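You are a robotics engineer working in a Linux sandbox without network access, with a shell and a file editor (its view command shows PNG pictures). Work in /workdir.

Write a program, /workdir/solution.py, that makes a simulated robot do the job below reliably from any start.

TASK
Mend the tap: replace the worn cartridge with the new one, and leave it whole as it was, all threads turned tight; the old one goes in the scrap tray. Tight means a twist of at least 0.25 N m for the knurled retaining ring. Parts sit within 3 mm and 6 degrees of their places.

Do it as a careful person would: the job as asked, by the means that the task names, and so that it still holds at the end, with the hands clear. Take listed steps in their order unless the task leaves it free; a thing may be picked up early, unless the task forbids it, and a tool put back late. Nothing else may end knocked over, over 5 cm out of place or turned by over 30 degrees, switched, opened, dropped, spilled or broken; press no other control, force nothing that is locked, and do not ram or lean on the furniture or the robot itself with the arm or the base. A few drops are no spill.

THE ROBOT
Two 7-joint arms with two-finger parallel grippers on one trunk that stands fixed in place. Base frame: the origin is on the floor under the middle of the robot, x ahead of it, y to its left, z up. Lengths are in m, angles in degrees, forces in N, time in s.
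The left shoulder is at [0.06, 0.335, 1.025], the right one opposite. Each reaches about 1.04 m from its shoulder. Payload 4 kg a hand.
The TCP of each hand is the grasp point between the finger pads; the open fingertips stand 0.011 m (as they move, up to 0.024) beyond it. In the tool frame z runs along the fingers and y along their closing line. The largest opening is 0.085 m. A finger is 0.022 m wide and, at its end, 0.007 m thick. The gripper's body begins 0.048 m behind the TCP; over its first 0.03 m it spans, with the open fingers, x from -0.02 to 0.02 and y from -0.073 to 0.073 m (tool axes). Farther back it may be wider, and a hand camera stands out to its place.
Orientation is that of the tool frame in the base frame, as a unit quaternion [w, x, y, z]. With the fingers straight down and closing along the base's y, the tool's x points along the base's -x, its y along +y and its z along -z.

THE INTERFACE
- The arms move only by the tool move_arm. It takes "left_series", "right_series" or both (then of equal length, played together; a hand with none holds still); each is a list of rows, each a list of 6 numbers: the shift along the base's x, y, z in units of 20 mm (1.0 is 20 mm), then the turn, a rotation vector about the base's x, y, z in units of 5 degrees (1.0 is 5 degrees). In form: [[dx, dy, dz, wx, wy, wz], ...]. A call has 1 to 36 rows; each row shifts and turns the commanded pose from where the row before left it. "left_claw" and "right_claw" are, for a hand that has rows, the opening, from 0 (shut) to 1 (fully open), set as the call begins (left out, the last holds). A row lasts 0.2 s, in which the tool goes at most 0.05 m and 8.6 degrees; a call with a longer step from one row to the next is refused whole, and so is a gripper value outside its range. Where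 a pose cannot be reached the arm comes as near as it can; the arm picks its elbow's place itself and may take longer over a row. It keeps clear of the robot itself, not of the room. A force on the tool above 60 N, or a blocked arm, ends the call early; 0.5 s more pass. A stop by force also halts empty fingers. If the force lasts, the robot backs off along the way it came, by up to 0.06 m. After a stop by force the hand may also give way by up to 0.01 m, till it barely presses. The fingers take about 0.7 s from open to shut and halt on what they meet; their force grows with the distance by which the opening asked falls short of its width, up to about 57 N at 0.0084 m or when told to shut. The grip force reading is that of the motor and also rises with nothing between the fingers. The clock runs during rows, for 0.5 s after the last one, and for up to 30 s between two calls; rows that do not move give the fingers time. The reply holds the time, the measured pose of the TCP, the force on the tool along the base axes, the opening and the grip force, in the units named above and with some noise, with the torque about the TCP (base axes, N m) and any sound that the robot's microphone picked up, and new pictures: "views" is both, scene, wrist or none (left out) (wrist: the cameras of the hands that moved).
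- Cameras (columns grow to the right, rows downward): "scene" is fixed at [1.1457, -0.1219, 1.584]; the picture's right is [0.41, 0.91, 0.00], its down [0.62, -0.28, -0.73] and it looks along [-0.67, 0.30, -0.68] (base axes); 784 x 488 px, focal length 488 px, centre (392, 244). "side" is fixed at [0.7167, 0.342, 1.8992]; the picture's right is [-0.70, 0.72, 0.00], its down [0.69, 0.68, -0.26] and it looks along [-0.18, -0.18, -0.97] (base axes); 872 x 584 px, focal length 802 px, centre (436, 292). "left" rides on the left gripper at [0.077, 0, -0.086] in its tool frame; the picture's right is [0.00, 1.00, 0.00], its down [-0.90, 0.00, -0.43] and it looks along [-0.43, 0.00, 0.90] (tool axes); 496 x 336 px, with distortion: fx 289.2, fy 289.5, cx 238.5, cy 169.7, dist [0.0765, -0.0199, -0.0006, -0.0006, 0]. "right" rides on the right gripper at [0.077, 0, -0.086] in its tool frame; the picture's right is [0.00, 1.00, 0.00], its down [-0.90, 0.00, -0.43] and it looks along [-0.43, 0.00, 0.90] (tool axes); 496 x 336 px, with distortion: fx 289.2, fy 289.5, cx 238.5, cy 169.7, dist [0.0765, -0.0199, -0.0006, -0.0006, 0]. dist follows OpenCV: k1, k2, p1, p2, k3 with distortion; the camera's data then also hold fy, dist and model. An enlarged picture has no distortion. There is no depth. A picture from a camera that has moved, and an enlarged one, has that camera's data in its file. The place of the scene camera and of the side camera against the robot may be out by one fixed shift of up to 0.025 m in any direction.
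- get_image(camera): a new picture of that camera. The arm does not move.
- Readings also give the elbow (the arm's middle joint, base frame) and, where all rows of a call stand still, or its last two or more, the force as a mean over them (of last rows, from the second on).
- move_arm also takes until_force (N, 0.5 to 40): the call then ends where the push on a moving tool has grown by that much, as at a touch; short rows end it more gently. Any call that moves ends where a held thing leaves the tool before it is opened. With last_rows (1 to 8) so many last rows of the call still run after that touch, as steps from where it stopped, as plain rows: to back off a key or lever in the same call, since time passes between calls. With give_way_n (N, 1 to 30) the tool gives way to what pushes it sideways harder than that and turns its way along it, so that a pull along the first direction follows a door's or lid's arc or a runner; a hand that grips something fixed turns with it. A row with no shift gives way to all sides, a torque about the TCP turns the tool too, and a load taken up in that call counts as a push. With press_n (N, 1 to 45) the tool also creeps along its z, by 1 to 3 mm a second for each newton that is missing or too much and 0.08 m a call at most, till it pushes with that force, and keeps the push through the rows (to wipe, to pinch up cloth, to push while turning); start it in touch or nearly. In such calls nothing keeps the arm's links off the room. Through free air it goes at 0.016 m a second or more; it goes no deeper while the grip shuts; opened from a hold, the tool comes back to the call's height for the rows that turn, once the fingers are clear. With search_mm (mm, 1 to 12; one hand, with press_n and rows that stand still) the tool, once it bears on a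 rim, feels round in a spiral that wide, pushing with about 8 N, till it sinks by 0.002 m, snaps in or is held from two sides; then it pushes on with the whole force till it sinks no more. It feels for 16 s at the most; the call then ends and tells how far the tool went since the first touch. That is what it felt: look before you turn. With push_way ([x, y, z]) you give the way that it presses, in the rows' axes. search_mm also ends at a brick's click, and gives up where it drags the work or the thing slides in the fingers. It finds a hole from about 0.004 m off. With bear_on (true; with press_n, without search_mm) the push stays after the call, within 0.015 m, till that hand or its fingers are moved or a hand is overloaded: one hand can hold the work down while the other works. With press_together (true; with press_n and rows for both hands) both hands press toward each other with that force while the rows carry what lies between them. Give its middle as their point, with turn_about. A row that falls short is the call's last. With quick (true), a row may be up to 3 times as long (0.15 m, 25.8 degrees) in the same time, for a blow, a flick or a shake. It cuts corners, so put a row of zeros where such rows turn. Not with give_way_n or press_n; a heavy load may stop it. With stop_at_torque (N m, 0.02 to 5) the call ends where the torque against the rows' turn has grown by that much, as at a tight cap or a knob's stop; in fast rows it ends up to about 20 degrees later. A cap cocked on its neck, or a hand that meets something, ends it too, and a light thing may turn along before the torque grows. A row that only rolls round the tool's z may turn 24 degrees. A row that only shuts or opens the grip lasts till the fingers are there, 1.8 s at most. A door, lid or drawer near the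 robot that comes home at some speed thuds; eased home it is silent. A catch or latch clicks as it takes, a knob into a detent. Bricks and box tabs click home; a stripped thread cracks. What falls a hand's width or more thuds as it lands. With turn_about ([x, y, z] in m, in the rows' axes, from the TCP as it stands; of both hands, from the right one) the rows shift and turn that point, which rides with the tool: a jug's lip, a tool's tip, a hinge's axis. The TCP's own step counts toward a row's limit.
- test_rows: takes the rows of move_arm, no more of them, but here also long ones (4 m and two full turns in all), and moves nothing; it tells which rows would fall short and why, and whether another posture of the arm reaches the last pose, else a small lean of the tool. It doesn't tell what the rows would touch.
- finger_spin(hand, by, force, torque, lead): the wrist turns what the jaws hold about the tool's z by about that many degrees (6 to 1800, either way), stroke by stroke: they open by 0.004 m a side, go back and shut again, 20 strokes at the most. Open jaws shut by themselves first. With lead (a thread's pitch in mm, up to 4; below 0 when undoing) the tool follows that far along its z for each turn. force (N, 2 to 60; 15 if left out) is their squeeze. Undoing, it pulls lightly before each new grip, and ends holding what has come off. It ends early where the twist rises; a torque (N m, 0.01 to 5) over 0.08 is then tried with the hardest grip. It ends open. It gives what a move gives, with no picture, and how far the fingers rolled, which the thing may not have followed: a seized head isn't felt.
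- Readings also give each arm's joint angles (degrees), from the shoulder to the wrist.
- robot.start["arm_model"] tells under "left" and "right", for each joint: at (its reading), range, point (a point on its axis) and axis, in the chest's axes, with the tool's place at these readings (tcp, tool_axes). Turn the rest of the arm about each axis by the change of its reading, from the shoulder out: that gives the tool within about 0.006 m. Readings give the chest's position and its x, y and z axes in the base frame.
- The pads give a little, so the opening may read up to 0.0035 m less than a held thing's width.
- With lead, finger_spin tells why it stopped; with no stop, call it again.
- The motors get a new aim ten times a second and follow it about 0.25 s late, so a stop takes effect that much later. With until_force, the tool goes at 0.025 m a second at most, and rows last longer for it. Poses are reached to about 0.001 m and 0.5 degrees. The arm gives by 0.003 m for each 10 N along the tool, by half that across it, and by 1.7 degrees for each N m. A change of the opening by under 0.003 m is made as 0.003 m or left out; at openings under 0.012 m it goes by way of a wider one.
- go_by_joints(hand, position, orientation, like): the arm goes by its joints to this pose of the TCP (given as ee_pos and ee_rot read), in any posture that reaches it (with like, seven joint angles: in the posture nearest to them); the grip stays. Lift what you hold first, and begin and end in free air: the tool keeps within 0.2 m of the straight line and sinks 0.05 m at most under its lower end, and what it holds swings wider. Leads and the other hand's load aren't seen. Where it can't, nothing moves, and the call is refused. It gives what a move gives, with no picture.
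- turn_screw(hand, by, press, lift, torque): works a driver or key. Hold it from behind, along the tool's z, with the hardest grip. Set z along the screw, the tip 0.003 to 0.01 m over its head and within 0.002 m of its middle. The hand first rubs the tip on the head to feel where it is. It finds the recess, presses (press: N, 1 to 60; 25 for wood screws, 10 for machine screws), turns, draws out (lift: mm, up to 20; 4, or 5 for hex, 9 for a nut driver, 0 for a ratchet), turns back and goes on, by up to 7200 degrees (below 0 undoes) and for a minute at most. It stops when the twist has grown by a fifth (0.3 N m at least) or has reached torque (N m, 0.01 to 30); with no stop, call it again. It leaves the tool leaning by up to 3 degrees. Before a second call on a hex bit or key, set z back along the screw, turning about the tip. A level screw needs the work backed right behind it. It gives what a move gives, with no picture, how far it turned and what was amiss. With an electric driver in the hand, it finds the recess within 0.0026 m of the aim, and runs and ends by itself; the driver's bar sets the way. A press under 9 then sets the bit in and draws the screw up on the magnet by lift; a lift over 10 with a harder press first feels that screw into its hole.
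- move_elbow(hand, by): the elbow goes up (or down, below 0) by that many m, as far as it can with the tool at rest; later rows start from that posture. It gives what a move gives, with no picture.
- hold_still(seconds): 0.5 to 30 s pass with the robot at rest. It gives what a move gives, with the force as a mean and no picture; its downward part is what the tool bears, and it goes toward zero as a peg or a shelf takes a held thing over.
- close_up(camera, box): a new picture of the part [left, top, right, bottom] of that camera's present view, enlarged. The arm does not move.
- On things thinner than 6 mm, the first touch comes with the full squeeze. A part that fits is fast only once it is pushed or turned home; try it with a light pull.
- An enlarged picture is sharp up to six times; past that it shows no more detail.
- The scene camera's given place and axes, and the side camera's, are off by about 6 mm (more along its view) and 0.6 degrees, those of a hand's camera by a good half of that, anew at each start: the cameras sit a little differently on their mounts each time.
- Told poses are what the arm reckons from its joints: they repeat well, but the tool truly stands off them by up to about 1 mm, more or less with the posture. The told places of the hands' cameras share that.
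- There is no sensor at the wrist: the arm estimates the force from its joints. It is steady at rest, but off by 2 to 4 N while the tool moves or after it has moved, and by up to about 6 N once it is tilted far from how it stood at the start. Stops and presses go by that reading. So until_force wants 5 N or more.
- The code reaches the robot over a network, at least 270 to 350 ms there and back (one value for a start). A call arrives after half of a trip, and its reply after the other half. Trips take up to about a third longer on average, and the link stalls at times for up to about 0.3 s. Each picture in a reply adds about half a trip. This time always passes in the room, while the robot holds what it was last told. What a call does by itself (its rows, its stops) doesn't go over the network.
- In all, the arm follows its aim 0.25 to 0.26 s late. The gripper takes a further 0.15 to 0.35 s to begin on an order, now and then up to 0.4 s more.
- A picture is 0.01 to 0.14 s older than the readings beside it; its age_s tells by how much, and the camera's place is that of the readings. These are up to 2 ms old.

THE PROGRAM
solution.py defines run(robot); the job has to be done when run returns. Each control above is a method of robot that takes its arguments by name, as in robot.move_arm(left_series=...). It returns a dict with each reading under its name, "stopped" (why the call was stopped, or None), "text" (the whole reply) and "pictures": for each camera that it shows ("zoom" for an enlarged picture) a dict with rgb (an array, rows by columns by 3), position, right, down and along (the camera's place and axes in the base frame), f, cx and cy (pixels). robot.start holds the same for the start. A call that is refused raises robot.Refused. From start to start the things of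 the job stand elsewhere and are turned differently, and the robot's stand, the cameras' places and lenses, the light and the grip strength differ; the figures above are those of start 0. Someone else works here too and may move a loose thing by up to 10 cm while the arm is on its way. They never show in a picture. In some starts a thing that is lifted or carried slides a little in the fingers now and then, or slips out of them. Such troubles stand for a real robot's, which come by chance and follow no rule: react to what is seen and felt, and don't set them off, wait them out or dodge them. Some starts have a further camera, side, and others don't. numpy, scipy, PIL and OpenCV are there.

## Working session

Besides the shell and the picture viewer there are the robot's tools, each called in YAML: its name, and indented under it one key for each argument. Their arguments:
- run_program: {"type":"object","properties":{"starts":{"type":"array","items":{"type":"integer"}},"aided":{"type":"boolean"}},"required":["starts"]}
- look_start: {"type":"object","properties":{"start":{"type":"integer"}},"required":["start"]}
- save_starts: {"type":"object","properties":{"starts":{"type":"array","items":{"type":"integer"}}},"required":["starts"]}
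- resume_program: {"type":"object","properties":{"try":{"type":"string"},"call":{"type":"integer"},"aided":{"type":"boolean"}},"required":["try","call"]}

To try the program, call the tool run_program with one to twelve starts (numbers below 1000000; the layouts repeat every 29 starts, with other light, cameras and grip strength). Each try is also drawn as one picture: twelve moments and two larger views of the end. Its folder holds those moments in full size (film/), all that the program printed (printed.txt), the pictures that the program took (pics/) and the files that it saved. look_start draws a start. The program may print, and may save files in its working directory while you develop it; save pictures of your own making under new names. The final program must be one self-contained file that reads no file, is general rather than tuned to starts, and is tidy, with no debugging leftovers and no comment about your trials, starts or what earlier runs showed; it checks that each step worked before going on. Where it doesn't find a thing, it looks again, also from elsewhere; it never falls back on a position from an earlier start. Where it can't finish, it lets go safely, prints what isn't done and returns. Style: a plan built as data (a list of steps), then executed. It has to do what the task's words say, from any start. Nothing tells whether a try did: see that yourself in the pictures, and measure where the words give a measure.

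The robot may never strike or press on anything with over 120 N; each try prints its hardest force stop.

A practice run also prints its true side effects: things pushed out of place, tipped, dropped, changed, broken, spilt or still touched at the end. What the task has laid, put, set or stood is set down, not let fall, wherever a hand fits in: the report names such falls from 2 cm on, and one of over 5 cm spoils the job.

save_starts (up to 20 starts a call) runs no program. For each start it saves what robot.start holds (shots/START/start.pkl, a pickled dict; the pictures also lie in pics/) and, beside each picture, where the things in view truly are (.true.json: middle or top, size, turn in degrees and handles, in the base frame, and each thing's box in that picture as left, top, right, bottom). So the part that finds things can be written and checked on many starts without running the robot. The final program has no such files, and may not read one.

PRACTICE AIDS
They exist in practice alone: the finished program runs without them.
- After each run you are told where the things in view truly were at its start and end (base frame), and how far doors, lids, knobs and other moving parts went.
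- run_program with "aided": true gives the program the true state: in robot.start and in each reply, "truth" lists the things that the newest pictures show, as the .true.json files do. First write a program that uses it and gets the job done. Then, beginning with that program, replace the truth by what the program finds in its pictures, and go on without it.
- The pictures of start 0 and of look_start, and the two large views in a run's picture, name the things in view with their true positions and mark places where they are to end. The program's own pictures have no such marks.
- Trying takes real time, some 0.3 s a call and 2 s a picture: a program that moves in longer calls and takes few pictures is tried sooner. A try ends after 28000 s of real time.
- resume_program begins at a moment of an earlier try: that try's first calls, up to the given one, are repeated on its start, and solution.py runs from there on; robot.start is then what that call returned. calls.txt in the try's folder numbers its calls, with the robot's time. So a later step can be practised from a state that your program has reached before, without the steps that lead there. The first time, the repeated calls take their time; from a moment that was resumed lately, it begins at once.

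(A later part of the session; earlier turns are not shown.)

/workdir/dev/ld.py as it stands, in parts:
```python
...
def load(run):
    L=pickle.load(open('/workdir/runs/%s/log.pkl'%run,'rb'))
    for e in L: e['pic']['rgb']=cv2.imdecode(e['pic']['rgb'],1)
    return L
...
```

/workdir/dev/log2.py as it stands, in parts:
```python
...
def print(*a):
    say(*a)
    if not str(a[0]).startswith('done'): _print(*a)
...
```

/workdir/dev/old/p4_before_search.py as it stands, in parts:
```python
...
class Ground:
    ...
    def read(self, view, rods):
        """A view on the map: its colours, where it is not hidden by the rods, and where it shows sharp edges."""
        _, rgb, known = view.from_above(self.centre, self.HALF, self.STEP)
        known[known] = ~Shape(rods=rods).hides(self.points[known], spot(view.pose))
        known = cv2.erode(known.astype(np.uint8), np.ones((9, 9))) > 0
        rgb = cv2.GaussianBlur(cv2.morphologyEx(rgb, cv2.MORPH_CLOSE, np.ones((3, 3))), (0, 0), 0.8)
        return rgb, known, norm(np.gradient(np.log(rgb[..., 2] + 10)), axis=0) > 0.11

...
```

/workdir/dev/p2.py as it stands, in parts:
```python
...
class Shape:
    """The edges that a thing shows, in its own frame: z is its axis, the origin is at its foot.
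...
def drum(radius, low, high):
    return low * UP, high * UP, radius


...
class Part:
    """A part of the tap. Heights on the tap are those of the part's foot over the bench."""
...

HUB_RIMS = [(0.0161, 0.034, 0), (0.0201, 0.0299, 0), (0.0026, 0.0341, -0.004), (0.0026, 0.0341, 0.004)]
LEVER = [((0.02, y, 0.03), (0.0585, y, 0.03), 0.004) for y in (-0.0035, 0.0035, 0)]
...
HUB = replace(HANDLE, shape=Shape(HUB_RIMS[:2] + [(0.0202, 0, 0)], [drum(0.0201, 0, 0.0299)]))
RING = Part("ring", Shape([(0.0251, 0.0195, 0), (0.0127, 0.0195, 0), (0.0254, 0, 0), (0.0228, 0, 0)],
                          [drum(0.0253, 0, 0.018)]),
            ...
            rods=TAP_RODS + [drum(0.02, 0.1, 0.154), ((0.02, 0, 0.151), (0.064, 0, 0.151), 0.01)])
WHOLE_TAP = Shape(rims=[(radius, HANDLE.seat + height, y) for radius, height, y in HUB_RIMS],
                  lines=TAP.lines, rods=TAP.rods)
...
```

```bash
cd /workdir && sed -n 481,960p dev/p4.py
```

```text
        costs += sum(0.05 * (np.abs(tools - tool).max((1, 2)) < 0.3) for tool in self.blocked)
        if not self.is_on_tap(pose):
            costs += self.crowding(tools, part)
        goal = raised(self.tray, TRAY_FLOOR) if part is WORN else self.on_tap(part.seat)
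        order = np.argsort(costs)[:(costs < 0.35).sum()]
        for direct, index in itertools.product((part is WORN or is_standing(pose), False), order):
            yaw, lean, _ = options[index]
            goal_yaw = yaw + yaw_of(goal) - yaw_of(pose) if part is HANDLE else self.outward(goal)
            at_goal = [grasp_pose(part, goal, goal_yaw, lean)] if direct else []
            if (self.reaches(tools[index], backed_off(tools[index], 0.06), *at_goal)
                    and not (direct and costs[index] > costs[order[0]] + 0.06)):
                return yaw, lean
        return None

    def shoves(self, part, pose, length):
        """Where the shut fingers can begin and end a push on a part, the best pushes first."""
        way, twist, side, lean = grid(range(0, 360, 20), (-90, -45, 0, 45, 90), range(0, 360, 45), (5, 25, 40)).T
        middle, ahead = part.middle(pose), heading(way)
        behind = ((carried(pose, part.shape.points) - middle) @ ahead.T).min(0) - 0.024
        tips = np.r_[middle[:2], part.lowest(pose) + 0.01] + behind[:, None] * ahead
        axes = attitude(self.outward(pose) + twist, lean[:, None] * heading(side))
        starts = frame(tips - fingertips(0) * axes[:, :, 2], axes)
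        ends = frame(length * ahead) @ starts
        path = middle + np.multiply.outer(np.linspace(0.25, 1, 4) * (length - 0.012), ahead)
        gaps = np.min([distance_to_rod(path, start, end) - radius for start, end, radius in self.rods(part)], 0)
        costs = (self.crowding(starts, None, 0) + self.crowding(ends, part, 0) + 0.0003 * lean
                 + 10 * lack(gaps, 0.022).mean(0) + 3 * lack(self.ground.room(path), 0.03).mean(0)
                 + lack(gaps[-1], 0.09) + 3 * self.remoteness(path[-1]))
        costs += sum(0.1 * (np.abs(starts - tool).max((1, 2)) < 0.5) for tool in self.blocked)
        return [(starts[index], ends[index]) for index in np.argsort(costs)[:(costs < 0.9).sum()]]

    def shove(self, part):
        """Push a part that the fingers cannot get round toward open bench."""
        arm = self.arm
        start, end = next((push for push in self.shoves(part, self.poses[part], 0.06) if self.reaches(*push)),
                          (None, None))
        if start is None or self.is_on_tap(self.poses[part]):
            self.blocked.clear()
            raise Trouble(f"the fingers cannot get at the {part.name}")
        self.blocked.append(start)
        self.travel(self.overhead(backed_off(start, 0.06)), 0)
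        arm.move(backed_off(start, 0.06))
        if arm.feel_to(start, 0.004) and arm.feel_to(start):
            arm.shift(0.003)
        if arm.pose[2, 3] > start[2, 3] + 0.018:
            raise Trouble(f"the fingers met something on their way behind the {part.name}")
        self.fallen.add(part)
        arm.feel_to(raised(end, arm.pose[2, 3] - end[2, 3]), 0.004)
        arm.move(frame((spot(start) - spot(end)) / 6) @ arm.aim, pace=0.005)
        arm.move(backed_off(arm.aim, 0.04), pace=0.012)
        self.blocked.clear()

    def find_grasp(self, part):
        """Look at a part and choose how to take it; if there is no way, or two have failed, push it clear first."""
        for _ in range(4):
            last = self.poses[part]
            self.locate(part, self.choose_grasp(part, last)[0] if self.is_seated(part, last) else None)
            choice = self.choose_grasp(part, self.poses[part])
            if choice is not None and (len(self.blocked) < 2 or self.is_on_tap(self.poses[part])):
                return choice
            self.shove(part)
        raise Trouble(f"the {part.name} cannot be pushed clear")

    def approach(self, part):
        """Bring the open fingers round a part, looking at it again on the way."""
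        arm, (yaw, lean), seen = self.arm, self.find_grasp(part), self.poses[part]
        hover = backed_off(grasp_pose(part, seen, yaw, lean), 0.06)
        self.travel(self.overhead(hover), part.width + PLAY)
        arm.move(hover)
        self.blocked.append(grasp_pose(part, seen, yaw, lean))
        if not self.find(arm.look(), part, seen, 0.42):
            raise Trouble(f"the {part.name} is no longer where it was seen")
        pose = self.poses[part]
        if part is HANDLE or not is_standing(pose):
            yaw += turn_between(seen[:3, :3], pose[:3, :3])[2]
        else:
            self.poses[part] = pose = pose @ upright(0 * UP, yaw - yaw_of(pose))
        grasp = grasp_pose(part, pose, yaw, lean)
        arm.move(backed_off(grasp, 0.04))
        if arm.feel_to(grasp, 0.004) and arm.feel_to(grasp) and norm(spot(arm.pose) - spot(grasp)) > 0.005:
            raise Trouble(f"the fingers met something on their way to the {part.name}")

    def shut_on(self, part):
        """Grip a part; the pads bring it to their middle and square it."""
        self.arm.grip(0)
        if abs(self.arm.opening - part.width) > 0.003:
            raise Trouble(f"the fingers have missed the {part.name}")
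        self.blocked.clear()
        pad = frame((fingertips(part.width) - 0.007) * UP)
        in_pads = inverse(self.arm.pose @ pad) @ self.poses[part]
        axis = in_pads[:3, 2]
        self.in_hand = pad @ frame(axes=turn(np.degrees(np.cross(axis, axis * [1, 0, 1])))) @ in_pads
        self.in_hand[1, 3] = 0

    def pick_up(self, part):
        self.approach(part)
        if part is RING and self.is_seated(part, self.poses[part]):
            self.unscrew()
        else:
            self.shut_on(part)
        self.held = part
        if self.is_on_tap(self.poses[part]) and self.arm.shift(0.036, rows=18):
            raise Trouble(f"the {part.name} does not come off")

    def take(self, part, goal):
        """Have a part in the fingers so that it can go to a goal. One that lies is first stood up on the bench."""
        for _ in range(6):
            self.pick_up(part)
            tool = self.tool_for(goal)
            if is_standing(self.poses[part]) and tilt_of(tool) > 140 and self.reaches(tool):
                return
            self.put_on_bench()
        raise Trouble(f"the {part.name} cannot be stood up")

    def unscrew(self):
        """Undo the ring stroke by stroke, pulling lightly after each, till it comes away."""
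        arm, stroke = self.arm, 200
        for _ in range(12):
            pose = self.poses[RING] = upright(spot(self.poses[RING]), self.outward(self.tap) - stroke / 2)
            arm.move(grasp_pose(RING, pose, yaw_of(pose), 0), RING.width + 0.016)
            self.shut_on(RING)
            start = arm.pose[2, 3]
            arm.shift(0.001)
            arm.shift(PITCH * stroke / 360, stroke, rows=12)
            arm.shift(0.002)
            if arm.pose[2, 3] - start > 0.0026:
                return
            arm.grip(RING.width + 0.016)
            pose[2, 3] += min(PITCH * stroke / 360, 0.0045 - self.over_seat(RING, pose))
        raise Trouble("the ring does not come off")

    def let_go(self, pose):
        """Open the fingers on a part that rests at a pose, and draw them away."""
        part, self.held = self.held, None
        self.poses[part] = pose
        self.arm.grip(part.width + PLAY)
        self.arm.move(backed_off(self.arm.aim, 0.04), pace=0.012)
        self.rise()

    def set_down(self, pose, over=0.02):
        """Lower the held part till it rests at a pose, and let go of it."""
        arm, tool = self.arm, self.tool_for(pose)
        arm.move(raised(tool, 0.06))
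        met = arm.feel_to(raised(tool, over), 0.005)
        for _ in range(2):
            if not met or arm.pose[2, 3] > tool[2, 3] + 0.003:
                met = arm.feel_to(raised(tool, -0.01))
        if not met or arm.pose[2, 3] > tool[2, 3] + over:
            self.ground.avoid(self.held.middle(pose))
            raise Trouble(f"the {self.held.name} does not come to rest at the right height")
        self.let_go(pose)

    def places(self, points):
        """Poses in which the held part can be set down at these points, and the wrist's twist for each."""
        index, twists = grid(range(len(points)), np.arange(-120, 121, 30)).T.astype(int)
        resting = self.held.resting(leant(0, setting_lean(self.in_hand)[0]) @ self.in_hand[:3, :3])
        return upright(points[index], self.arm.linkage.azimuth(points[index]) + 180 + twists) @ resting, twists

    def remoteness(self, points):
        """How much each point is too near the bench's edge, or too far from the tap and the arm."""
        reach = norm((points - self.arm.linkage.shoulder)[:, :2], axis=1)
        return (0.3 * lack(self.ground.inland(points), 0.18) + 0.08 * norm(points - spot(self.tap), axis=1)
                + 0.15 * lack(0.6, reach))

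    def choose_place(self):
        """A pose on bare bench for the held part, with room for the hand."""
        part, shoulder, left = self.held, self.arm.linkage.shoulder, setting_lean(self.in_hand)[1]
        points = self.ground.points[::8, ::8].reshape(-1, 3)
        reach = norm((points - shoulder)[:, :2], axis=1)
        points = points[(self.ground.room(points) > 0.032) & (reach > 0.36) & (reach < 0.72)]
        if not len(points):
            raise Trouble("there is no room on the bench")
        poses, twists = self.places(points)
        tools, points = self.tool_for(poses), part.middle(poses)
        room = self.ground.room(carried(poses, part.shape.points[::6])).min(1)
        others = [self.tray] + [pose for other, pose in self.poses.items() if other is not part]
        alone = np.min([norm((points - spot(pose))[:, :2], axis=1) for pose in others], 0)
        costs = (self.crowding(tools, part) + lack(room, 0.045) + 5 * lack(room, 0.012) + 0.00005 * np.abs(twists)
                 + 0.3 * lack(alone, 0.13) + 3 * lack(alone, 0.075) + self.remoteness(points))
        for index in np.argsort(costs)[:400]:
            if self.reaches(tools[index]) and (part is WORN or not left or self.can_turn_up(part, poses[index], left)):
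                return poses[index]
        raise Trouble("there is no room within reach")

    def can_turn_up(self, part, pose, left):
        """Whether a part that lies at a pose, so many quarter turns from upright, can be turned further."""
        choice = self.choose_grasp(part, pose)
        return choice is not None and setting_lean(leant(*choice).T @ pose[:3, :3])[1] < left

    def put_on_bench(self):
        for _ in range(3):
            pose = self.choose_place()
            self.carry(self.tool_for(pose))
            room = self.ground.room(self.held.middle(pose))
            self.ground.add(self.arm.look(), self.rods())
            if self.ground.room(self.held.middle(pose)) > min(room - 0.008, 0.045):
                break
        self.set_down(pose)

    def put_down_here(self):
        """Lower the held part onto whatever is under it, and let go of it."""
        self.arm.feel_to(raised(self.arm.aim, self.bench - self.arm.aim[2, 3]), 0.005)
        self.fallen.add(self.held)
        self.let_go(self.arm.pose @ self.in_hand)

    def recover(self, trouble, put_down):
        """Get into a state from which a step can begin again: with the hand empty and high."""
        arm, part = self.arm, self.held
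        if arm is None:
            return
        arm.aim = arm.pose
        if part is not None and (isinstance(trouble, Slip) or arm.opening < part.width - 0.008):
            self.held, self.poses[part] = None, arm.pose @ self.in_hand
            self.fallen.add(part)
        if self.held is not None:
            put_down(self)
            return
        arm.play([STILL] * 4, max(arm.opening + 0.012, 0.07))
        if arm.pose[2, 3] < self.bench + 0.06:
            arm.move(backed_off(arm.aim, 0.04), pace=0.012)
        self.rise()


# ---------------------------------------------------------------- the steps

def find_tap(job):
    """Pick out the tap from afar, then make sure of it from above with the nearer hand."""
    def nearer(pose):
        return min(job.arms, key=lambda arm: norm(spot(pose) - arm.linkage.shoulder))

    def hover_over(pose):
        if job.arm not in (None, nearer(pose)):
            job.arm.rest()
        job.arm = nearer(pose)
        job.arm.swing_to(job.facing(spot(pose), job.outward(pose), 0.31))

    for arm in job.arms:
        arm.rest()
    views = [View(job.robot.get_image(camera="scene")["pictures"]["scene"])] + [arm.look() for arm in job.arms]
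    views += [View(picture) for name, picture in job.robot.start["pictures"].items() if name == "side"]
    guesses = ranked([match_tap(view, np.array([0.55, 0, job.bench]), 0.5) for view in views])
    guesses += [upright([0.52, y, job.bench]) for y in (0.12, -0.12, 0.4, -0.4)]
    for index, guess in enumerate(guesses):
        reach = norm((spot(guess) - nearer(guess).linkage.shoulder)[:2])
        if not 0.35 < reach < 0.75 or any(apart(guess, other) < 0.05 for other in guesses[:index]):
            continue
        hover_over(guess)
        view = job.arm.look()
        pose, share = refine([view], TAP, match_tap(view, spot(guess), 0.25)[1], np.array([0.01, 0.01, 0.01, 0, 0, 3]),
                             (0.008, 0.005, 0.003, 0.002))
        if share > 0.6:
            if nearer(pose) is not job.arm:
                hover_over(pose)
            job.tap, job.bench = pose, pose[2, 3]
            return
    raise Trouble("the tap is not to be seen")


def measure_tap(job):
    """Look at the tap from all round: that gives its axis, the bench's height and how the camera truly sits."""
    top, middle = point_of(job.tap, 0.1), job.outward(job.tap)
    views = [job.look_at(top, middle + twist, height, lean) for twist, height, lean in
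             ((-120, 0.28, 12), (-85, 0.22, -14), (0, 0.25, 0), (85, 0.22, 14), (120, 0.28, -12))]
    play = np.array([0.005, 0.005, 0.005, 0, 0, 2])
    pose, _ = refine(views, TAP, job.tap, play, (0.009, 0.006, 0.004, 0.002), MOUNT_PLAY)
    pose, share = refine(views, WHOLE_TAP, pose, play + [0, 0, 0, 0.1, 0.1, 0], (0.002, 0.001, 0.001), MOUNT_PLAY)
    if share < 0.7:
        job.arm.mount[:] = 0
        job.track_tap(views[-1])
        raise Trouble("the views of the tap do not agree")
    job.tap, job.bench = pose, pose[2, 3]
    job.poses = {part: job.on_tap(part.seat) for part in (HANDLE, RING, WORN)}
    job.ground, job.old_views = Ground(pose, views), views


def find_loose_things(job):
    """Find the new cartridge and the scrap tray, and map the bare bench."""
    views = []
    for view in job.looks_round(spot(job.tap)):
        views.append(view)
        if job.tray is None:
            job.tray = next(iter(tray_patches(view, spot(job.tap), 0.48)), None)
        if NEW not in job.poses:
            any(job.find(view, NEW, guess) for guess in blue_patches(view, spot(job.tap), 0.48))
    if job.tray is None or NEW not in job.poses:
        raise Trouble("the new cartridge and the scrap tray are not both to be seen")
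    job.old_views, job.old_rods = job.old_views + views, job.rods()
    for view in job.old_views:
        job.ground.add(view, job.old_rods)


def put_aside(job, part):
    for _ in range(4):
        job.pick_up(part)
        job.put_on_bench()
        pose = job.locate(part, yaw_and_lean(job.arm.pose)[0])
        if is_standing(pose) and not job.is_on_tap(pose):
            return
    raise Trouble(f"the {part.name} does not stand on the bench")


def scrap(job, part):
    job.find_tray()
    if not job.is_seated(part, job.poses[part]):
        pose = job.locate(part)
        if job.is_in_tray(part, pose) and (job.blocked or job.choose_grasp(part, pose) is None):
            job.blocked.clear()
            return
    job.pick_up(part)
    poses, twists = job.places(point_of(job.tray, TRAY_FLOOR)[None])
    costs = job.crowding(job.tool_for(poses), part) + 0.0002 * np.abs(twists)
    pose = next((pose for pose in poses[np.argsort(costs)] if job.reaches(job.tool_for(pose))), None)
    if pose is None:
        raise Trouble("the scrap tray is out of reach")
    job.carry(job.tool_for(pose))
    if job.tray_cover(job.arm.look()) > 0.35:
        raise Trouble("the scrap tray is no longer where it was seen")
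    job.set_down(pose)
    if job.tray_cover(job.find_tray()) <= 0.08:
        raise Trouble(f"the {part.name} is not in the tray")


def line_up(job, part, yaw):
    """Hang the held part straight over its seat, by how it is seen to lie in the fingers."""
    arm = job.arm
    job.carry(job.tool_for(job.on_tap(part.free, yaw)))
    for _ in range(3):
        arm.move(job.tool_for(job.on_tap(part.free, yaw)))
        view, expected = arm.look(), arm.pose @ job.in_hand
        if not job.track_tap(view):
            raise Trouble("the tap is not to be seen")
        score, pose = held_pose(view, job.enlarge(view, part, expected), part, expected)
        if score > 0.5:
            job.in_hand = inverse(arm.pose) @ pose
        if score <= 0.5 or tilt_of(pose) < 3:
            arm.move(job.tool_for(job.on_tap(part.free, yaw)))
            return
    raise Trouble(f"the {part.name} does not hang straight")


def set_on(job, part):
    """Carry a part to the tap, and lower it into place by touch."""
    arm, yaw = job.arm, None if part is HANDLE else job.outward(job.tap)
    job.take(part, job.on_tap(part.seat, yaw))
    line_up(job, part, yaw)
    seated = job.tool_for(job.on_tap(part.seat, yaw))

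    def is_high():
        return arm.pose[2, 3] > seated[2, 3] + part.proud

    for _ in range(2):
        if is_high():
            arm.feel_to(raised(seated, -0.004))
    if is_high():
        arm.play([STILL] * 2, press_n=10, search_mm=5, push_way=[0, 0, -1])
    if is_high():
        raise Trouble(f"the {part.name} does not go down into its place")
    job.let_go(job.on_tap(part.seat, yaw))
    if job.inspect(part) > part.proud:
        raise Trouble(f"the {part.name} stands too high")
    if part is HANDLE and abs(wrap(yaw_of(job.poses[part]) - yaw_of(job.tap))) > 3.5:
        raise Trouble("the lever does not point along the spout")


def straddle_ring(job, height, twist):
    """Bring the open fingers round the ring, at a height over its seat and a twist of the wrist."""
    tool = grasp_pose(RING, job.on_tap(RING.seat + height), job.outward(job.tap) + twist, 0)
    if job.arm.pose[2, 3] > tool[2, 3] + 0.05:
        job.travel(job.overhead(tool), RING.width + 0.016)
        job.arm.move(raised(tool, 0.05))
        if job.arm.feel_to(tool, 0.005) and job.arm.feel_to(tool):
            raise Trouble("the fingers met something on their way to the ring")
    job.arm.move(tool, RING.width + 0.016)


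def screw_down(job):
    """Start the ring on its thread under a light push, and spin it down to its seat."""
    arm, height = job.arm, job.inspect(RING)
    for _ in range(4):
        straddle_ring(job, height, 90)
        if height > HOME:
            job.shut_on(RING)
            arm.shift(yaw=-160, rows=14, press_n=8)
            arm.grip(RING.width + 0.016)
            straddle_ring(job, height - 0.0005, 70)
        for _ in range(3):
            if arm.spin(by=1200, force=30, lead=1000 * PITCH, torque=0.3):
                break
        height = job.inspect(RING)
        if height < HOME:
            return
    raise Trouble("the ring does not run down its thread")


def tighten(job):
    """Turn the ring on degree by degree, to twice the twist asked for, or as far as the fingers hold it."""
    arm, twists = job.arm, [0.0] * 6
    straddle_ring(job, 0, 70)
    idle = arm.torque
    job.shut_on(RING)
    for wanted in np.linspace(2.2, 1.2, 50) * TIGHT:
        arm.shift(yaw=-1)
        twists = twists[1:] + [arm.torque - idle]
        if np.mean(twists) > wanted:
            break
    else:
        raise Trouble("the ring does not come tight")
    arm.grip(RING.width + 0.016)
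    if job.inspect(RING) > HOME:
        raise Trouble("the ring is tight, but not down on its seat")
    print(f"the ring holds a twist of {np.mean(twists):.2f} N m")


def press_home(job):
    """Press on the handle's top with shut fingers till it snaps onto the stem."""
    arm = job.arm
    job.inspect(HANDLE)
    top = frame(point_of(job.tap, HANDLE.seat + 0.034 + fingertips(0)), attitude(job.outward(job.tap)))
    job.travel(job.overhead(top), 0)
    arm.move(raised(top, 0.012))
    arm.feel_to(raised(top, -0.004))
    heard = len(arm.sounds)
    for _ in range(24):
        if arm.shift(-0.0015) or "snap" in arm.sounds[heard:] or arm.reading("ft_force")[2] > 51:
            break
    arm.move(raised(top, 0.012), pace=0.002)
    if job.inspect(HANDLE) > HOME or arm.sounds[-1:] != ["snap"]:
        raise Trouble("the handle has not snapped home")


def stand_clear(job):
    job.travel(job.facing(spot(job.tap), job.outward(job.tap), 0.33), FULL_OPENING)
    job.arm.rest()


PLAN = [
    ("find the tap", find_tap),
    ("measure the tap", measure_tap),
    ("find the new cartridge and the scrap tray", find_loose_things),
    ("pull the handle off", put_aside, HANDLE),
    ("unscrew the ring", put_aside, RING),
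    ("put the worn cartridge in the scrap tray", scrap, WORN),
    ("put the new cartridge in", set_on, NEW),
    ("set the ring on", set_on, RING),
    ("screw the ring down", screw_down),
    ("tighten the ring", tighten),
    ("set the handle on", set_on, HANDLE),
    ("press the handle home", press_home),
    ("take the hands clear", stand_clear),
]
TRIES = 12


def attempt(job, action, *details):
    """Do an action; give the trouble that it met, or None."""
    try:
        action(job, *details)
    except (Trouble, job.robot.Refused) as trouble:
        return trouble
    return None


def run(robot):
    job = Job(robot)
    for index, (name, action, *details) in enumerate(PLAN):
        for _ in range(TRIES):
            trouble = attempt(job, action, *details)
            if trouble is None:
                print(f"done: {name}")
                break
            for put_down in [Job.put_on_bench] * 3 + [Job.put_down_here]:
                print(f"{name}: {trouble}")
                trouble = attempt(job, Job.recover, trouble, put_down)
                if trouble is None:
                    break
        else:
            if job.ground is not None:
                attempt(job, stand_clear)
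            print("not done: " + "; ".join(step[0] for step in PLAN[index:]))
            return
```

```bash
cd /workdir && cat dev/off.py dev/x3.py dev/log2.py; cat dev/ev.sh; nproc; ls runs | tail -30
```

```text
"""offline replay of logged searches"""
import sys,pickle,time,importlib.util,os; sys.path[:0]=['/workdir/dev']
from ld import *
os.system('cd /workdir; cat dev/p1.py dev/p2.py dev/p3.py dev/p4.py > /tmp/final.py')
sys.path.insert(0,'/tmp'); import final as F; from final import *
PARTS={p.name:p for p in (HANDLE,RING,WORN,NEW)}
NM={'handle':'mixer handle','ring':'knurled retaining ring','worn cartridge':'worn cartridge','new cartridge':'new cartridge'}
CEN={'handle':(0.021,0,0.017),'ring':(0,0,0.0098),'worn cartridge':(0,0,0.035),'new cartridge':(0,0,0.035)}
class Rob:
    Refused=Exception
    def __init__(s,n): s.start=pickle.load(open('/workdir/shots/0/start.pkl','rb'))
def rawlog(run): return pickle.load(open('/workdir/runs/%s/log.pkl'%run,'rb'))
def view_of(e,mount,arm):
    r=e['reply']; p=dict(e['pic']); p['rgb']=cv2.imdecode(p['rgb'],1)
    return View(p,mount,frame(r[arm+'_ee_pos'],Rotation.from_quat(np.roll(r[arm+'_ee_rot'],-1)).as_matrix()),r[arm+'_width'])
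def job_of(s,L):
    rob=Rob(0); rob.start=dict(rob.start,**{k:v for k,v in L[0]['reply'].items()})
    j=Job(rob); j.arm=[a for a in j.arms if a.name==s['arm']][0]; j.arm.mount[:]=s['mount']
    j.tap,j.tray=s['tap'],s['tray']; j.poses={PARTS[n]:x for n,x in s['poses'].items()}; j.homes=dict(s['homes'])
    g=j.ground=Ground.__new__(Ground); vars(g).update(s['ground']); j.bench=g.centre[2]
    side=span(g.HALF,g.STEP); g.points=(g.centre+grid(side,side,[0])).reshape(len(side),len(side),3)
    g.votes=g.votes.astype('f8'); g.vote(0); j.fallen={PARTS[n] for n in s['fallen']}; j.old_rods=s['old_rods']
    def close_looks(point):
        V=[view_of(L[s['pic']+i],j.arm.mount,s['arm']) for i in range(6)]; j.V=V
        return V[::2],V[1::2]
    j.close_looks=close_looks
    return j
def err(part,pose,truth):
    t=truth.get(NM[part.name]); return np.round((carried(pose,[CEN[part.name]])[0]-t['centre'])*1000,0).tolist(),t['tilt']
def draw(view,shape,pose,col=(0,255,0),im=None):
    im=view.rgb.astype(np.uint8).copy() if im is None else im
    pts=seen_outline(view,shape,pose)[0]
    for p in view.project(carried(pose,pts)): cv2.circle(im,(int(round(p[0])),int(round(p[1]))),1,col,-1)
    return im
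def replay(run,k,L=None,S=None):
    L=L or rawlog(run); S=S or pickle.load(open(f'/workdir/runs/{run}/searches.pkl','rb')); s=S[k]; j=job_of(s,L); part=PARTS[s['part']]
    C=[]; ff=j.fit_freely
    def f(*a):
        r=ff(*a); C.append((round(float(r[0]),2),int(tilt_of(r[1])))); return r
    j.fit_freely=f; t=time.time()
    sc,pose=j.make_out(part,s['place'],s['changes'].astype('f4')) if s['kind']=='make_out' else j.make_out_on_tap(part)
    print(run,k,s['kind'][9:],part.name,'%.2f (was %.2f) tilt %.0f'%(sc,s['result'][0],tilt_of(pose)),*err(part,pose,s['truth']),'%.0fs'%(time.time()-t),C,flush=True)
    return j,part,pose,sc
if __name__=='__main__':
    ims=[];lab=[]
    for a in sys.argv[1:]:
        run,ks=a.split(':'); L=rawlog(run); S=pickle.load(open(f'/workdir/runs/{run}/searches.pkl','rb'))
        for k in (range(len(S)) if ks=='' else map(int,ks.split(','))):
            j,part,pose,sc=replay(run,k,L,S)
            ims+=[draw(v,j.shape_of(part,pose),pose) for v in j.V[1::2]]; lab+=['%s %d %.2f'%(run,k,sc),'','']
    mont(ims,3 if len(ims)<13 else 6,'/tmp/v/m.png',lab,W=496 if len(ims)<13 else 320,H=336 if len(ims)<13 else 217)


# ---- practice only: let parts fall in mid-carry to exercise the recovery
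import random as _rnd
_RG=_rnd.Random(); _DONE=set(); _ARMED=[None]
_carry0=Job.carry; _move0=Arm.move; _init0=Job.__init__
def _init1(j,robot):
    _init0(j,robot); _RG.seed(str(robot.start['left_ee_pos'])+str(robot.start['right_ee_pos'])+str(robot.start['left_ft_force'])+'SALT'); _DONE.clear()
Job.__init__=_init1
def _carry(j,tool):
    key=_TAG[0]
    if key not in _DONE and key!='recover':
        _DONE.add(key)
        if _RG.random()<0.75: _ARMED[0]=[_RG.choice([0,1,1,2,2]),_RG.random(),j.held.width]
    try: _carry0(j,tool)
    finally: _ARMED[0]=None
def _move(arm,goal,*a,**k):
    if _ARMED[0]:
        n,f,w=_ARMED[0]; _ARMED[0][0]-=1
        if n==0:
            _ARMED[0]=None; way=spot(goal)-spot(arm.aim)
            arm.go(frame(spot(arm.aim)+f*way,arm.aim[:3,:3]),0.02)
            step=way/max(norm(way),1e-6)*min(0.015,(1-f)*norm(way)/3)/0.02
            arm.play([np.r_[step,0,0,0]]*3+[STILL],w+0.014)
            say('DROP at',np.round(spot(arm.pose),3).tolist())
            raise Slip('dropped on purpose')
    return _move0(arm,goal,*a,**k)
Job.carry=_carry; Arm.move=_move
TRIES=7
_NM={'handle':'mixer handle','ring':'knurled retaining ring','worn cartridge':'worn cartridge','new cartridge':'new cartridge'}
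_CEN={'handle':(0.021,0,0.017),'ring':(0,0,0.0098),'worn cartridge':(0,0,0.035),'new cartridge':(0,0,0.035)}
def _cmp(part,pose):
    if pose is None: return 'None'
    t=_TRUE.get(_NM[part.name]); s='%s tilt %.1f'%(np.round(spot(pose),4).tolist(),tilt_of(pose))
    if t: s+=' err %s true tilt %d'%(np.round((carried(pose,[_CEN[part.name]])[0]-t['centre'])*1000,1).tolist(),t['tilt'])+(' yaw err %.1f'%wrap(yaw_of(pose)-t['yaw']-180) if part is HANDLE else '')
    return s
_print=print
def print(*a):
    say(*a)
    if not str(a[0]).startswith('done'): _print(*a)
def _wrap(o,n,f):
    g=getattr(o,n) if o else globals()[n]
    def w(*a,**k):
        r=g(*a,**k); f(r,*a,**k); return r
    setattr(o,n,w) if o else globals().__setitem__(n,w)
def _uv(j,p): return np.round(carried(inverse(j.tap),[p])[0],3).tolist()
def _state(job):
    return _pk.loads(_pk.dumps(dict(mount=job.arm.mount,tap=job.tap,tray=job.tray,poses={p.name:x for p,x in job.poses.items()},arm=job.arm.name,step=_TAG[0],sounds=job.arm.sounds,homes=job.homes,fallen=[p.name for p in job.fallen],blocked=job.blocked,old_rods=job.old_rods,pic=len(_LOG),call=job.robot.n,ground=dict(vars(job.ground),points=None,to_thing=None,to_brink=None,votes=job.ground.votes.astype('f2')))))
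_M=[]; _C=[]; _SE=[]
_wrap(None,'merit',lambda r,*a:_M.append(round(float(r[0]),2)))
def _ms():
    o=str(_M[-1:]); _M.clear(); return o
_wrap(Job,'find',lambda r,j,v,part,*a:say('pin ' if a[1:] else 'find',part.name,_ms(),_cmp(part,j.poses[part] if r else None),('over seat %.1f'%(1000*j.over_seat(part,j.poses[part])) if r and j.is_on_tap(j.poses[part]) else '')))
_wrap(Job,'fit_freely',lambda r,j,vs,part,g:_C.append((round(float(r[0]),2),int(tilt_of(r[1])),np.round(part.middle(r[1]),3).tolist())))
def _mo(name):
    g=getattr(Job,name)
    def w(j,part,*a):
        _C.clear(); t=_tm.time(); st=_state(j); r=g(j,part,*a); out=[]
        for c in sorted(_C,key=lambda c:-c[0]):
            if not any(abs(c[1]-o[1])<30 and norm(np.subtract(c[2],o[2]))<0.01 for o in out): out.append(c)
        say(name,part.name,'at',_uv(j,a[0])[:2] if a else '','%.2f'%r[0],'%.0fs'%(_tm.time()-t),_cmp(part,r[1]),[o[:2] for o in out[:3]])
        _SE.append(dict(st,kind=name,part=part.name,place=a[0] if a else None,changes=a[1].astype('f2') if a else None,result=r,truth=dict(_TRUE))); _pk.dump(_SE,open('searches.pkl','wb'))
        return r
    setattr(Job,name,w)
_mo('make_out'); _mo('make_out_on_tap')
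_wrap(Ground,'changes',lambda r,g,*a:cv2.imwrite('my_changes_%d.png'%len(_LOG),np.dstack([r*255,r*255,np.maximum(r*255,(g.to_thing==0)*70)]).astype(np.uint8)))
_wrap(None,'held_pose',lambda r,v,c,part,e:say('held',part.name,'q %.2f'%r[0],_cmp(part,r[1]),'vs expected',np.round((spot(r[1])-spot(e))@v.tool[:3,:3]*1000,1).tolist()))
_wrap(Job,'track_tap',lambda r,j,*a:say('tap',r,np.round(spot(j.on_tap(0.11)),4).tolist(),round(yaw_of(j.tap),1)))
_wrap(Job,'choose_grasp',lambda r,j,part,pose:pose is j.poses[part] and not j.is_on_tap(pose) and (say('choice',part.name,_uv(j,part.middle(pose)),'twist %.0f lean %d'%(wrap(r[0]-j.outward(pose)),r[1]),'crowd %.3f'%j.crowding(grasp_pose(part,pose,*r)[None],part)[0]) if r else say('choice',part.name,_uv(j,part.middle(pose)),'NONE')))
_wrap(Job,'shove',lambda r,j,part:say('SHOVED',part.name))
_NP=[0]
def _pl(r,j):
    m=j.held.middle(r)
    say('place',j.held.name,_uv(j,m),'tilt %.0f inland %.3f reach %.2f room %.3f crowd %.3f'%(tilt_of(r),j.ground.inland(m),norm((m-j.arm.linkage.shoulder)[:2]),j.ground.room(m),j.crowding(j.tool_for(r)[None],j.held)[0]))
_wrap(Job,'choose_place',_pl)
_at=attempt; _OLD=[0]
def attempt(job,action,*d):
    _TAG[0]=action.__name__+(' '+d[0].name if d and isinstance(d[0],Part) else '')
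    if job.ground is not None:
        _ST[job.robot.n]=_state(job); _pk.dump(_ST,open('states.pkl','wb'))
        if _OLD[0]!=len(job.old_views):
            _OLD[0]=len(job.old_views); _pk.dump([(v.picture,v.tool) for v in job.old_views],open('old.pkl','wb'))
    say('STEP',_TAG[0],'after call',job.robot.n); r=_at(job,action,*d)
    if action.__name__=='measure_tap':
        t=_TRUE.get('knurled retaining ring'); say('mount',np.round(job.arm.mount*[1e3,1e3,1e3,1,1,1],2).tolist(),'tap',np.round(spot(job.on_tap(0.112)),4).tolist(),'tilt %.2f'%tilt_of(job.tap),t and t['centre'])
    return r
_ST={}
def _rt(r,j,a,b,lean):
    _NP[0]+=1; say('route',_NP[0],np.round(r,3).tolist(),'lean %.0f'%lean)
    b=j.ground.to_thing>0
    im=np.dstack([b*120+(j.ground.to_brink>0)*100,np.clip(j.ground.to_thing*2500,0,255),b*120]).astype(np.uint8); px=lambda p:tuple(int(x) for x in ((p-j.ground.points[0,0])/j.ground.STEP)[1::-1])
    cv2.circle(im,px(r[2]),12,(0,0,255)); cv2.polylines(im,[np.array([px(p) for p in r])],False,(0,0,255))
    for p in r: cv2.putText(im,'%d'%round(p[2]*1000),px(p),0,0.35,(255,255,255))
    cv2.imwrite('my_ground_%d.png'%_NP[0],im)
_wrap(Job,'route',_rt)
_wrap(Job,'tray_cover',lambda r,j,v:say('tray cover %.3f'%r,np.round(spot(j.tray),3).tolist()))
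#!/bin/sh
# events of a trace: drops, searches, choices, troubles
grep -E "^#|left the tool|REFUSED" /workdir/runs/$1/trace.txt | grep -vE "^# (done|tap True|grasp|route|mount|tray cover|STEP recover|held|STEP (find|measure|screw|tighten|press|stand))" | sed -E 's/^[0-9]+ t[0-9]+ move_arm.*-> (\[[^]]*\]).*left the tool.*/# SLIP \1/; s/\[[0-9.]+, -?[0-9.]+, [0-9.]+\] tilt/tilt/; s/^# //; s/ cartridge//g' | cut -c1-${2:-170}
2
022_start0
023_start12
023_start7
024_start12
025_start12
026_start12
027_start2
027_start8
028_start0
028_start14
028_start30
028_start32
028_start33
028_start34
029_start35
029_start38
029_start39
029_start40
029_start42
029_start44
030_start45
030_start46
031_start38
031_start44
032_start35
032_start38
032_start39
032_start40
032_start42
032_start45
```

View /tmp/v/m.png

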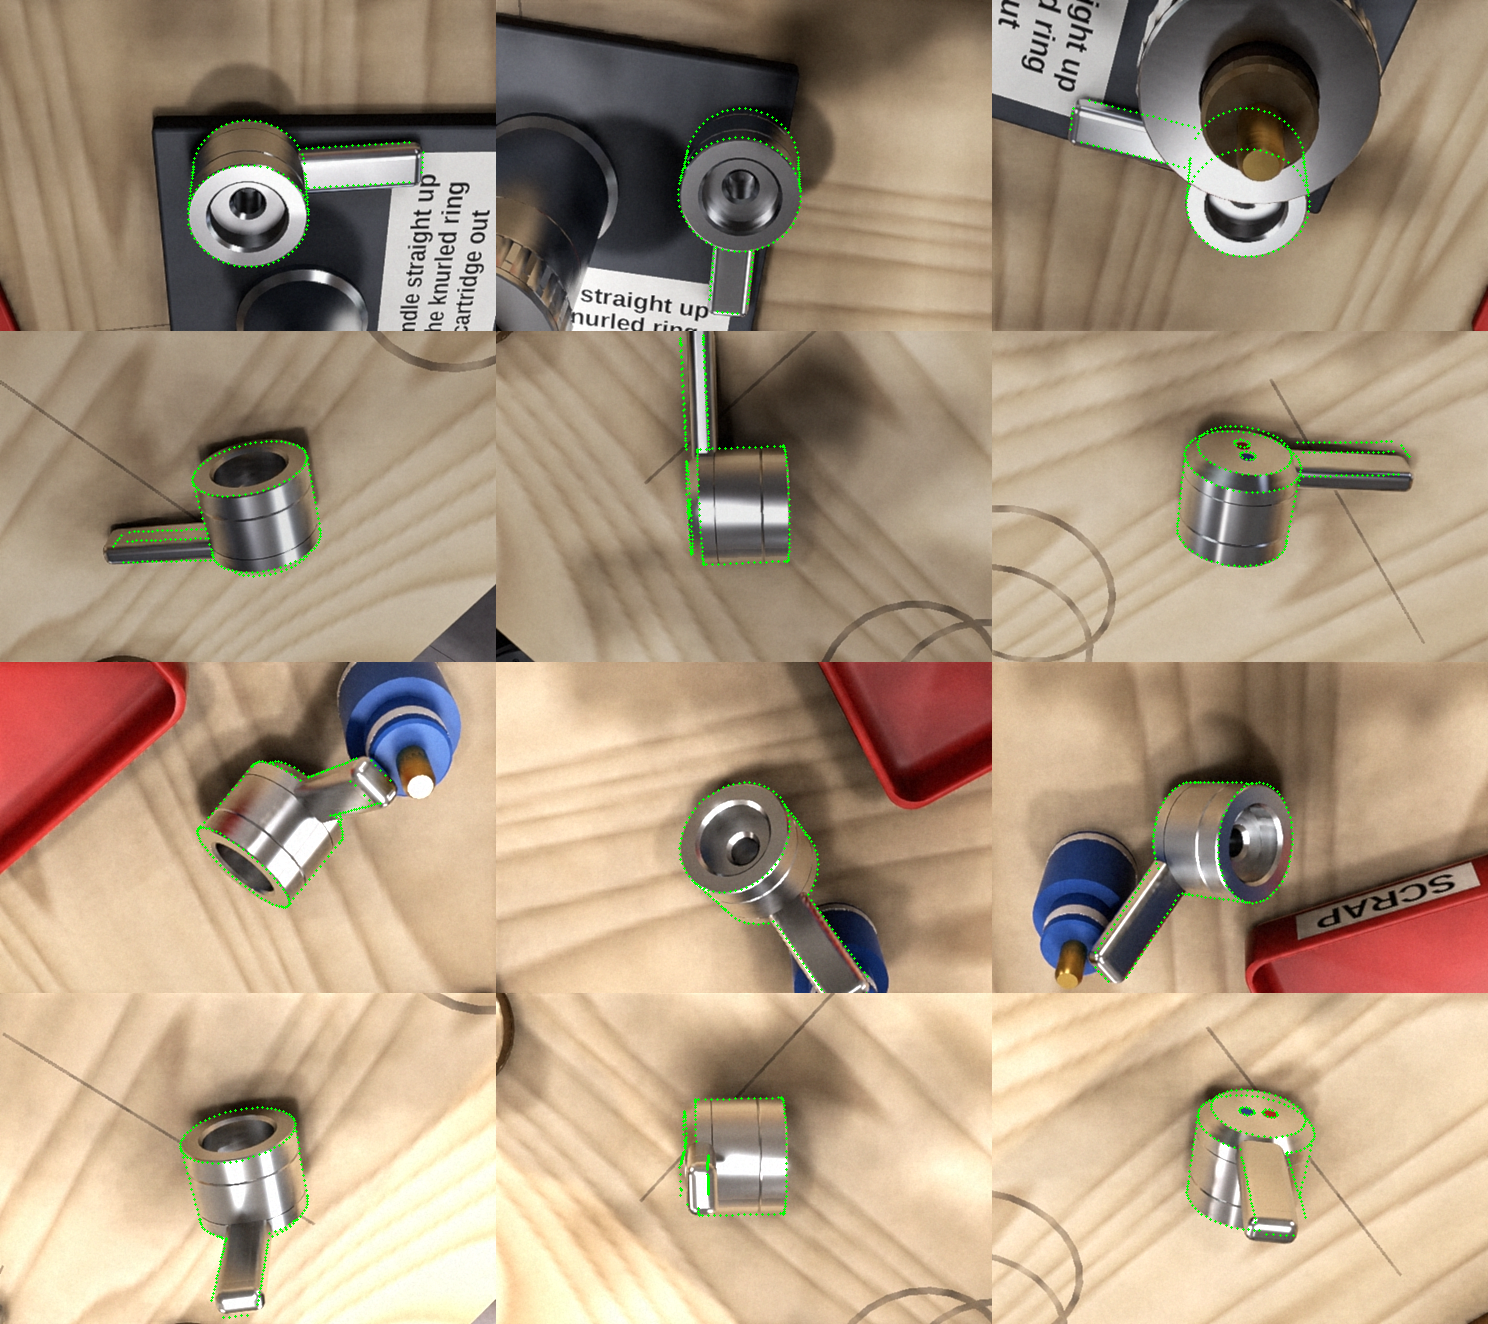

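```bash
cd /workdir && cp dev/p2.py dev/old/p2_c.py && cp dev/p4.py dev/old/p4_c.py && cp dev/p3.py dev/old/p3_c.py && python - <<'E'
import re
s=open('dev/p2.py').read()
old=s[s.index('HUB_RIMS = '):s.index('RING = Part(')]
new='''HUB_TOP = [(0.0161, 0.034, 0), (0.0201, 0.0299, 0), (0.0026, 0.0341, -0.004), (0.0026, 0.0341, 0.004)]
HUB_SIDE = [(0.0202, z, 0) for z in (0, 0.0087, 0.0246)] + [(0.0141, 0, 0)]
LEVER = [((0.02, y, 0.03), (0.0585, y, 0.03), 0.004) for y in (-0.0035, 0.0035, 0)]
HANDLE = Part("handle", Shape(HUB_TOP + HUB_SIDE, rods=LEVER[2:], bars=[
                  drum(0.0201, 0, 0.0299), *LEVER[:2], ((0.058, -0.005, 0.03), (0.058, 0.005, 0.03), 0.004)]),
              width=0.0392, tips=0.004, seat=0.124, proud=0.004, free=0.159, waist=0.008, floor=0.014)
HUB = replace(HANDLE, shape=Shape(HUB_TOP[:2] + HUB_SIDE, [drum(0.0201, 0, 0.0299)]))
'''
s=s.replace(old,new).replace('for radius, height, y in HUB_RIMS]','for radius, height, y in HUB_TOP]')
open('dev/p2.py','w').write(s)
E
python dev/off.py 032_start35:0,1 032_start39:0,1,13 032_start42:0,1,5,9,11 032_start45:0,1,5,9,19 2>&1 | cut -c1-230
```

```text
032_start35 0  handle 0.26 (was 0.42) tilt 139 [15.0, 4.0, 16.0] 90 14s [(0.26, 138), (0.2, 39), (0.21, 29), (0.25, 137), (0.21, 107), (0.23, 3), (0.2, 58), (0.24, 148)]
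032_start35 1  handle 0.36 (was 0.43) tilt 90 [1.0, -4.0, -13.0] 90 14s [(0.36, 89), (0.23, 26), (0.17, 131), (0.22, 153), (0.19, 108), (0.16, 33), (0.19, 161), (0.19, 72)]
032_start39 0  handle 0.63 (was 0.64) tilt 179 [0.0, -1.0, 0.0] 180 13s [(0.63, 179), (0.28, 13), (0.36, 146), (0.31, 35), (0.4, 1), (0.3, 16), (0.36, 151), (0.27, 17)]
032_start39 1  handle 0.29 (was 0.51) tilt 165 [-4.0, 0.0, 3.0] 90 13s [(0.26, 9), (0.25, 69), (0.29, 165), (0.23, 99), (0.23, 56), (0.24, 15), (0.26, 175), (0.25, 104)]
032_start39 13  handle 0.36 (was 0.33) tilt 99 [15.0, -19.0, 1.0] 90 13s [(0.36, 99), (0.29, 86), (0.28, 31), (0.23, 154), (0.25, 148), (0.25, 30), (0.31, 88), (0.21, 106)]
032_start42 0  handle 0.59 (was 0.62) tilt 126 [-0.0, -1.0, 0.0] 128 11s [(0.59, 126), (0.24, 17), (0.33, 42), (0.24, 21), (0.24, 160), (0.28, 60), (0.21, 19), (0.22, 89)]
032_start42 1  handle 0.24 (was 0.35) tilt 6 [-7.0, -22.0, -22.0] 88 11s [(0.24, 5), (0.23, 175), (0.22, 151), (0.19, 93), (0.19, 146), (0.2, 70), (0.19, 156), (0.18, 17)]
032_start42 5  handle 0.23 (was 0.56) tilt 91 [6.0, -3.0, -40.0] 88 10s [(0.21, 168), (0.2, 2), (0.23, 160), (0.21, 95), (0.19, 32), (0.23, 90), (0.2, 19), (0.2, 148)]
032_start42 9  handle 0.25 (was 0.26) tilt 162 [2.0, -21.0, -24.0] 88 11s [(0.23, 20), (0.2, 20), (0.25, 162), (0.24, 173), (0.22, 161), (0.17, 23), (0.18, 159), (0.18, 135)]
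032_start42 11  handle 0.26 (was 0.47) tilt 162 [2.0, -20.0, -22.0] 88 11s [(0.16, 20), (0.19, 18), (0.26, 161), (0.21, 155), (0.21, 12), (0.2, 161), (0.21, 122), (0.19, 135)]
032_start45 0  handle 0.68 (was 0.68) tilt 162 [-0.0, 1.0, -1.0] 162 13s [(0.68, 161), (0.38, 19), (0.27, 5), (0.36, 172), (0.37, 148), (0.35, 145), (0.33, 33), (0.25, 27)]
032_start45 1  handle 0.25 (was 0.55) tilt 58 [-27.0, 15.0, -9.0] 90 14s [(0.23, 141), (0.25, 41), (0.24, 83), (0.22, 19), (0.2, 99), (0.24, 108), (0.25, 58), (0.23, 64)]
032_start45 5  handle 0.26 (was 0.59) tilt 101 [-18.0, 6.0, -19.0] 90 13s [(0.23, 35), (0.2, 28), (0.26, 101), (0.21, 137), (0.25, 167), (0.22, 150), (0.23, 25), (0.23, 71)]
032_start45 9  handle 0.34 (was 0.44) tilt 164 [-4.0, -1.0, 1.0] 90 15s [(0.25, 12), (0.25, 38), (0.25, 110), (0.34, 163), (0.27, 146), (0.25, 12), (0.25, 65), (0.22, 105)]
032_start45 19  handle 0.26 (was 0.37) tilt 154 [33.0, 22.0, 10.0] 90 14s [(0.25, 9), (0.25, 159), (0.26, 154), (0.25, 21), (0.22, 141), (0.23, 147), (0.2, 101), (0.23, 72)]
```

```bash
cd /workdir && cat /tmp/c1.py; python - <<'E'
import pickle
S=pickle.load(open('runs/032_start42/searches.pkl','rb'))
print(S[1]['truth']['mixer handle'])
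E
grep -n "_TRUE" dev/log.py | head
```

```text
import sys; sys.path[:0]=['/workdir/dev']
from off import *
samples=[]
for run,ks in (('032_start39',(0,1)),('032_start42',(0,5,11)),('032_start45',(0,1,5))):
    L=rawlog(run); S=pickle.load(open(f'/workdir/runs/{run}/searches.pkl','rb'))
    for k in ks:
        s=S[k]; j=job_of(s,L); pose=s['result'][1]; V,C=j.close_looks(None)
        print(run,k,'%.2f'%s['result'][0],err(HANDLE,pose,s['truth']))
        samples.append((C,pose))
def rate(rim,sel=None):
    out=[]
    for C,pose in samples:
        sh=Shape([rim],rods=[drum(0.0201,0,0.0299)]+F.LEVER[2:]); tot=n=0
        for v in C:
            p,t,_=seen_outline(v,sh,pose)
            if len(p)<5: continue
            px,nm=v.normals(carried(pose,p),t@pose[:3,:3].T); tot+=agreement(v,px,nm)*len(p); n+=len(p)
        out.append(tot/max(n,1))
    return np.array(out)
np.set_printoptions(precision=2,suppress=True,linewidth=200)
for z in np.arange(-0.002,0.033,0.001): r=rate((0.0202,z,0)); print('z %.4f'%z,r,'%.2f'%r.mean())
for rad in np.arange(0.010,0.0215,0.0005): r=rate((rad,0,0)); print('r %.4f'%rad,r,'%.2f'%r.mean())
ims=[draw(v,HANDLE.shape,pose) for C,pose in samples[:4] for v in C]
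mont(ims,3,'/tmp/v/m.png')
{'name': 'mixer handle', 'centre': [0.573, 0.097, 0.891], 'size': [0.082, 0.04, 0.034], 'yaw': 131.0, 'tilt': 88, 'foot_top_z': [0.849, 0.932]}
5:_LOG=[]; _TRUE={}; _TAG=['']
13:        T={t['name']:t for t in r.get('truth',[])}; _TRUE.update(T)
```

```bash
cd /workdir && python /tmp/c1.py 2>&1 | cut -c1-120 | awk '$NF>0.25 || NR<9'
```

```text
032_start39 0 0.64 ([0.0, -1.0, 0.0], 180)
032_start39 1 0.51 ([-1.0, 0.0, -2.0], 90)
032_start42 0 0.62 ([-0.0, -1.0, 0.0], 128)
032_start42 5 0.56 ([-1.0, 1.0, 0.0], 88)
032_start42 11 0.47 ([-0.0, -1.0, 0.0], 88)
032_start45 0 0.68 ([-0.0, 1.0, -1.0], 162)
032_start45 1 0.55 ([-2.0, 2.0, -5.0], 90)
032_start45 5 0.59 ([-0.0, 1.0, -2.0], 90)
z -0.0010 [0.6  0.39 0.41 0.21 0.32 0.43 0.43 0.31] 0.39
z 0.0000 [0.7  0.53 0.64 0.5  0.41 0.64 0.56 0.56] 0.57
z 0.0010 [ 0.57  0.15  0.5  -0.02  0.15  0.62  0.11  0.23] 0.29
z 0.0080 [0.32 0.18 0.34 0.26 0.15 0.51 0.21 0.35] 0.29
z 0.0090 [0.31 0.34 0.35 0.26 0.12 0.5  0.21 0.37] 0.31
z 0.0240 [0.25 0.19 0.35 0.19 0.28 0.31 0.31 0.35] 0.28
z 0.0250 [0.26 0.2  0.32 0.29 0.25 0.28 0.34 0.35] 0.29
z 0.0300 [0.33 0.48 0.46 0.3  0.24 0.57 0.41 0.39] 0.40
r 0.0110 [0.07 0.29 0.3  0.44 0.59 0.11 0.37 0.34] 0.31
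r 0.0115 [0.16 0.33 0.4  0.42 0.61 0.09 0.37 0.4 ] 0.35
r 0.0120 [0.32 0.41 0.45 0.38 0.52 0.3  0.25 0.32] 0.37
r 0.0125 [0.5  0.52 0.44 0.4  0.5  0.69 0.13 0.32] 0.44
r 0.0130 [0.51 0.56 0.33 0.46 0.54 0.6  0.09 0.34] 0.43
r 0.0135 [0.49 0.49 0.47 0.64 0.54 0.31 0.33 0.4 ] 0.46
r 0.0140 [0.64 0.54 0.57 0.75 0.51 0.75 0.56 0.56] 0.61
r 0.0145 [0.57 0.53 0.58 0.6  0.5  0.65 0.61 0.41] 0.56
r 0.0150 [0.28 0.36 0.47 0.33 0.48 0.12 0.46 0.23] 0.34
r 0.0190 [0.48 0.23 0.46 0.54 0.38 0.48 0.44 0.47] 0.44
r 0.0195 [0.72 0.38 0.67 0.66 0.36 0.68 0.64 0.39] 0.56
r 0.0200 [0.74 0.5  0.68 0.55 0.41 0.63 0.6  0.59] 0.59
r 0.0205 [0.57 0.52 0.52 0.39 0.4  0.47 0.5  0.48] 0.48
r 0.0210 [0.2  0.46 0.33 0.17 0.32 0.09 0.33 0.29] 0.27
```

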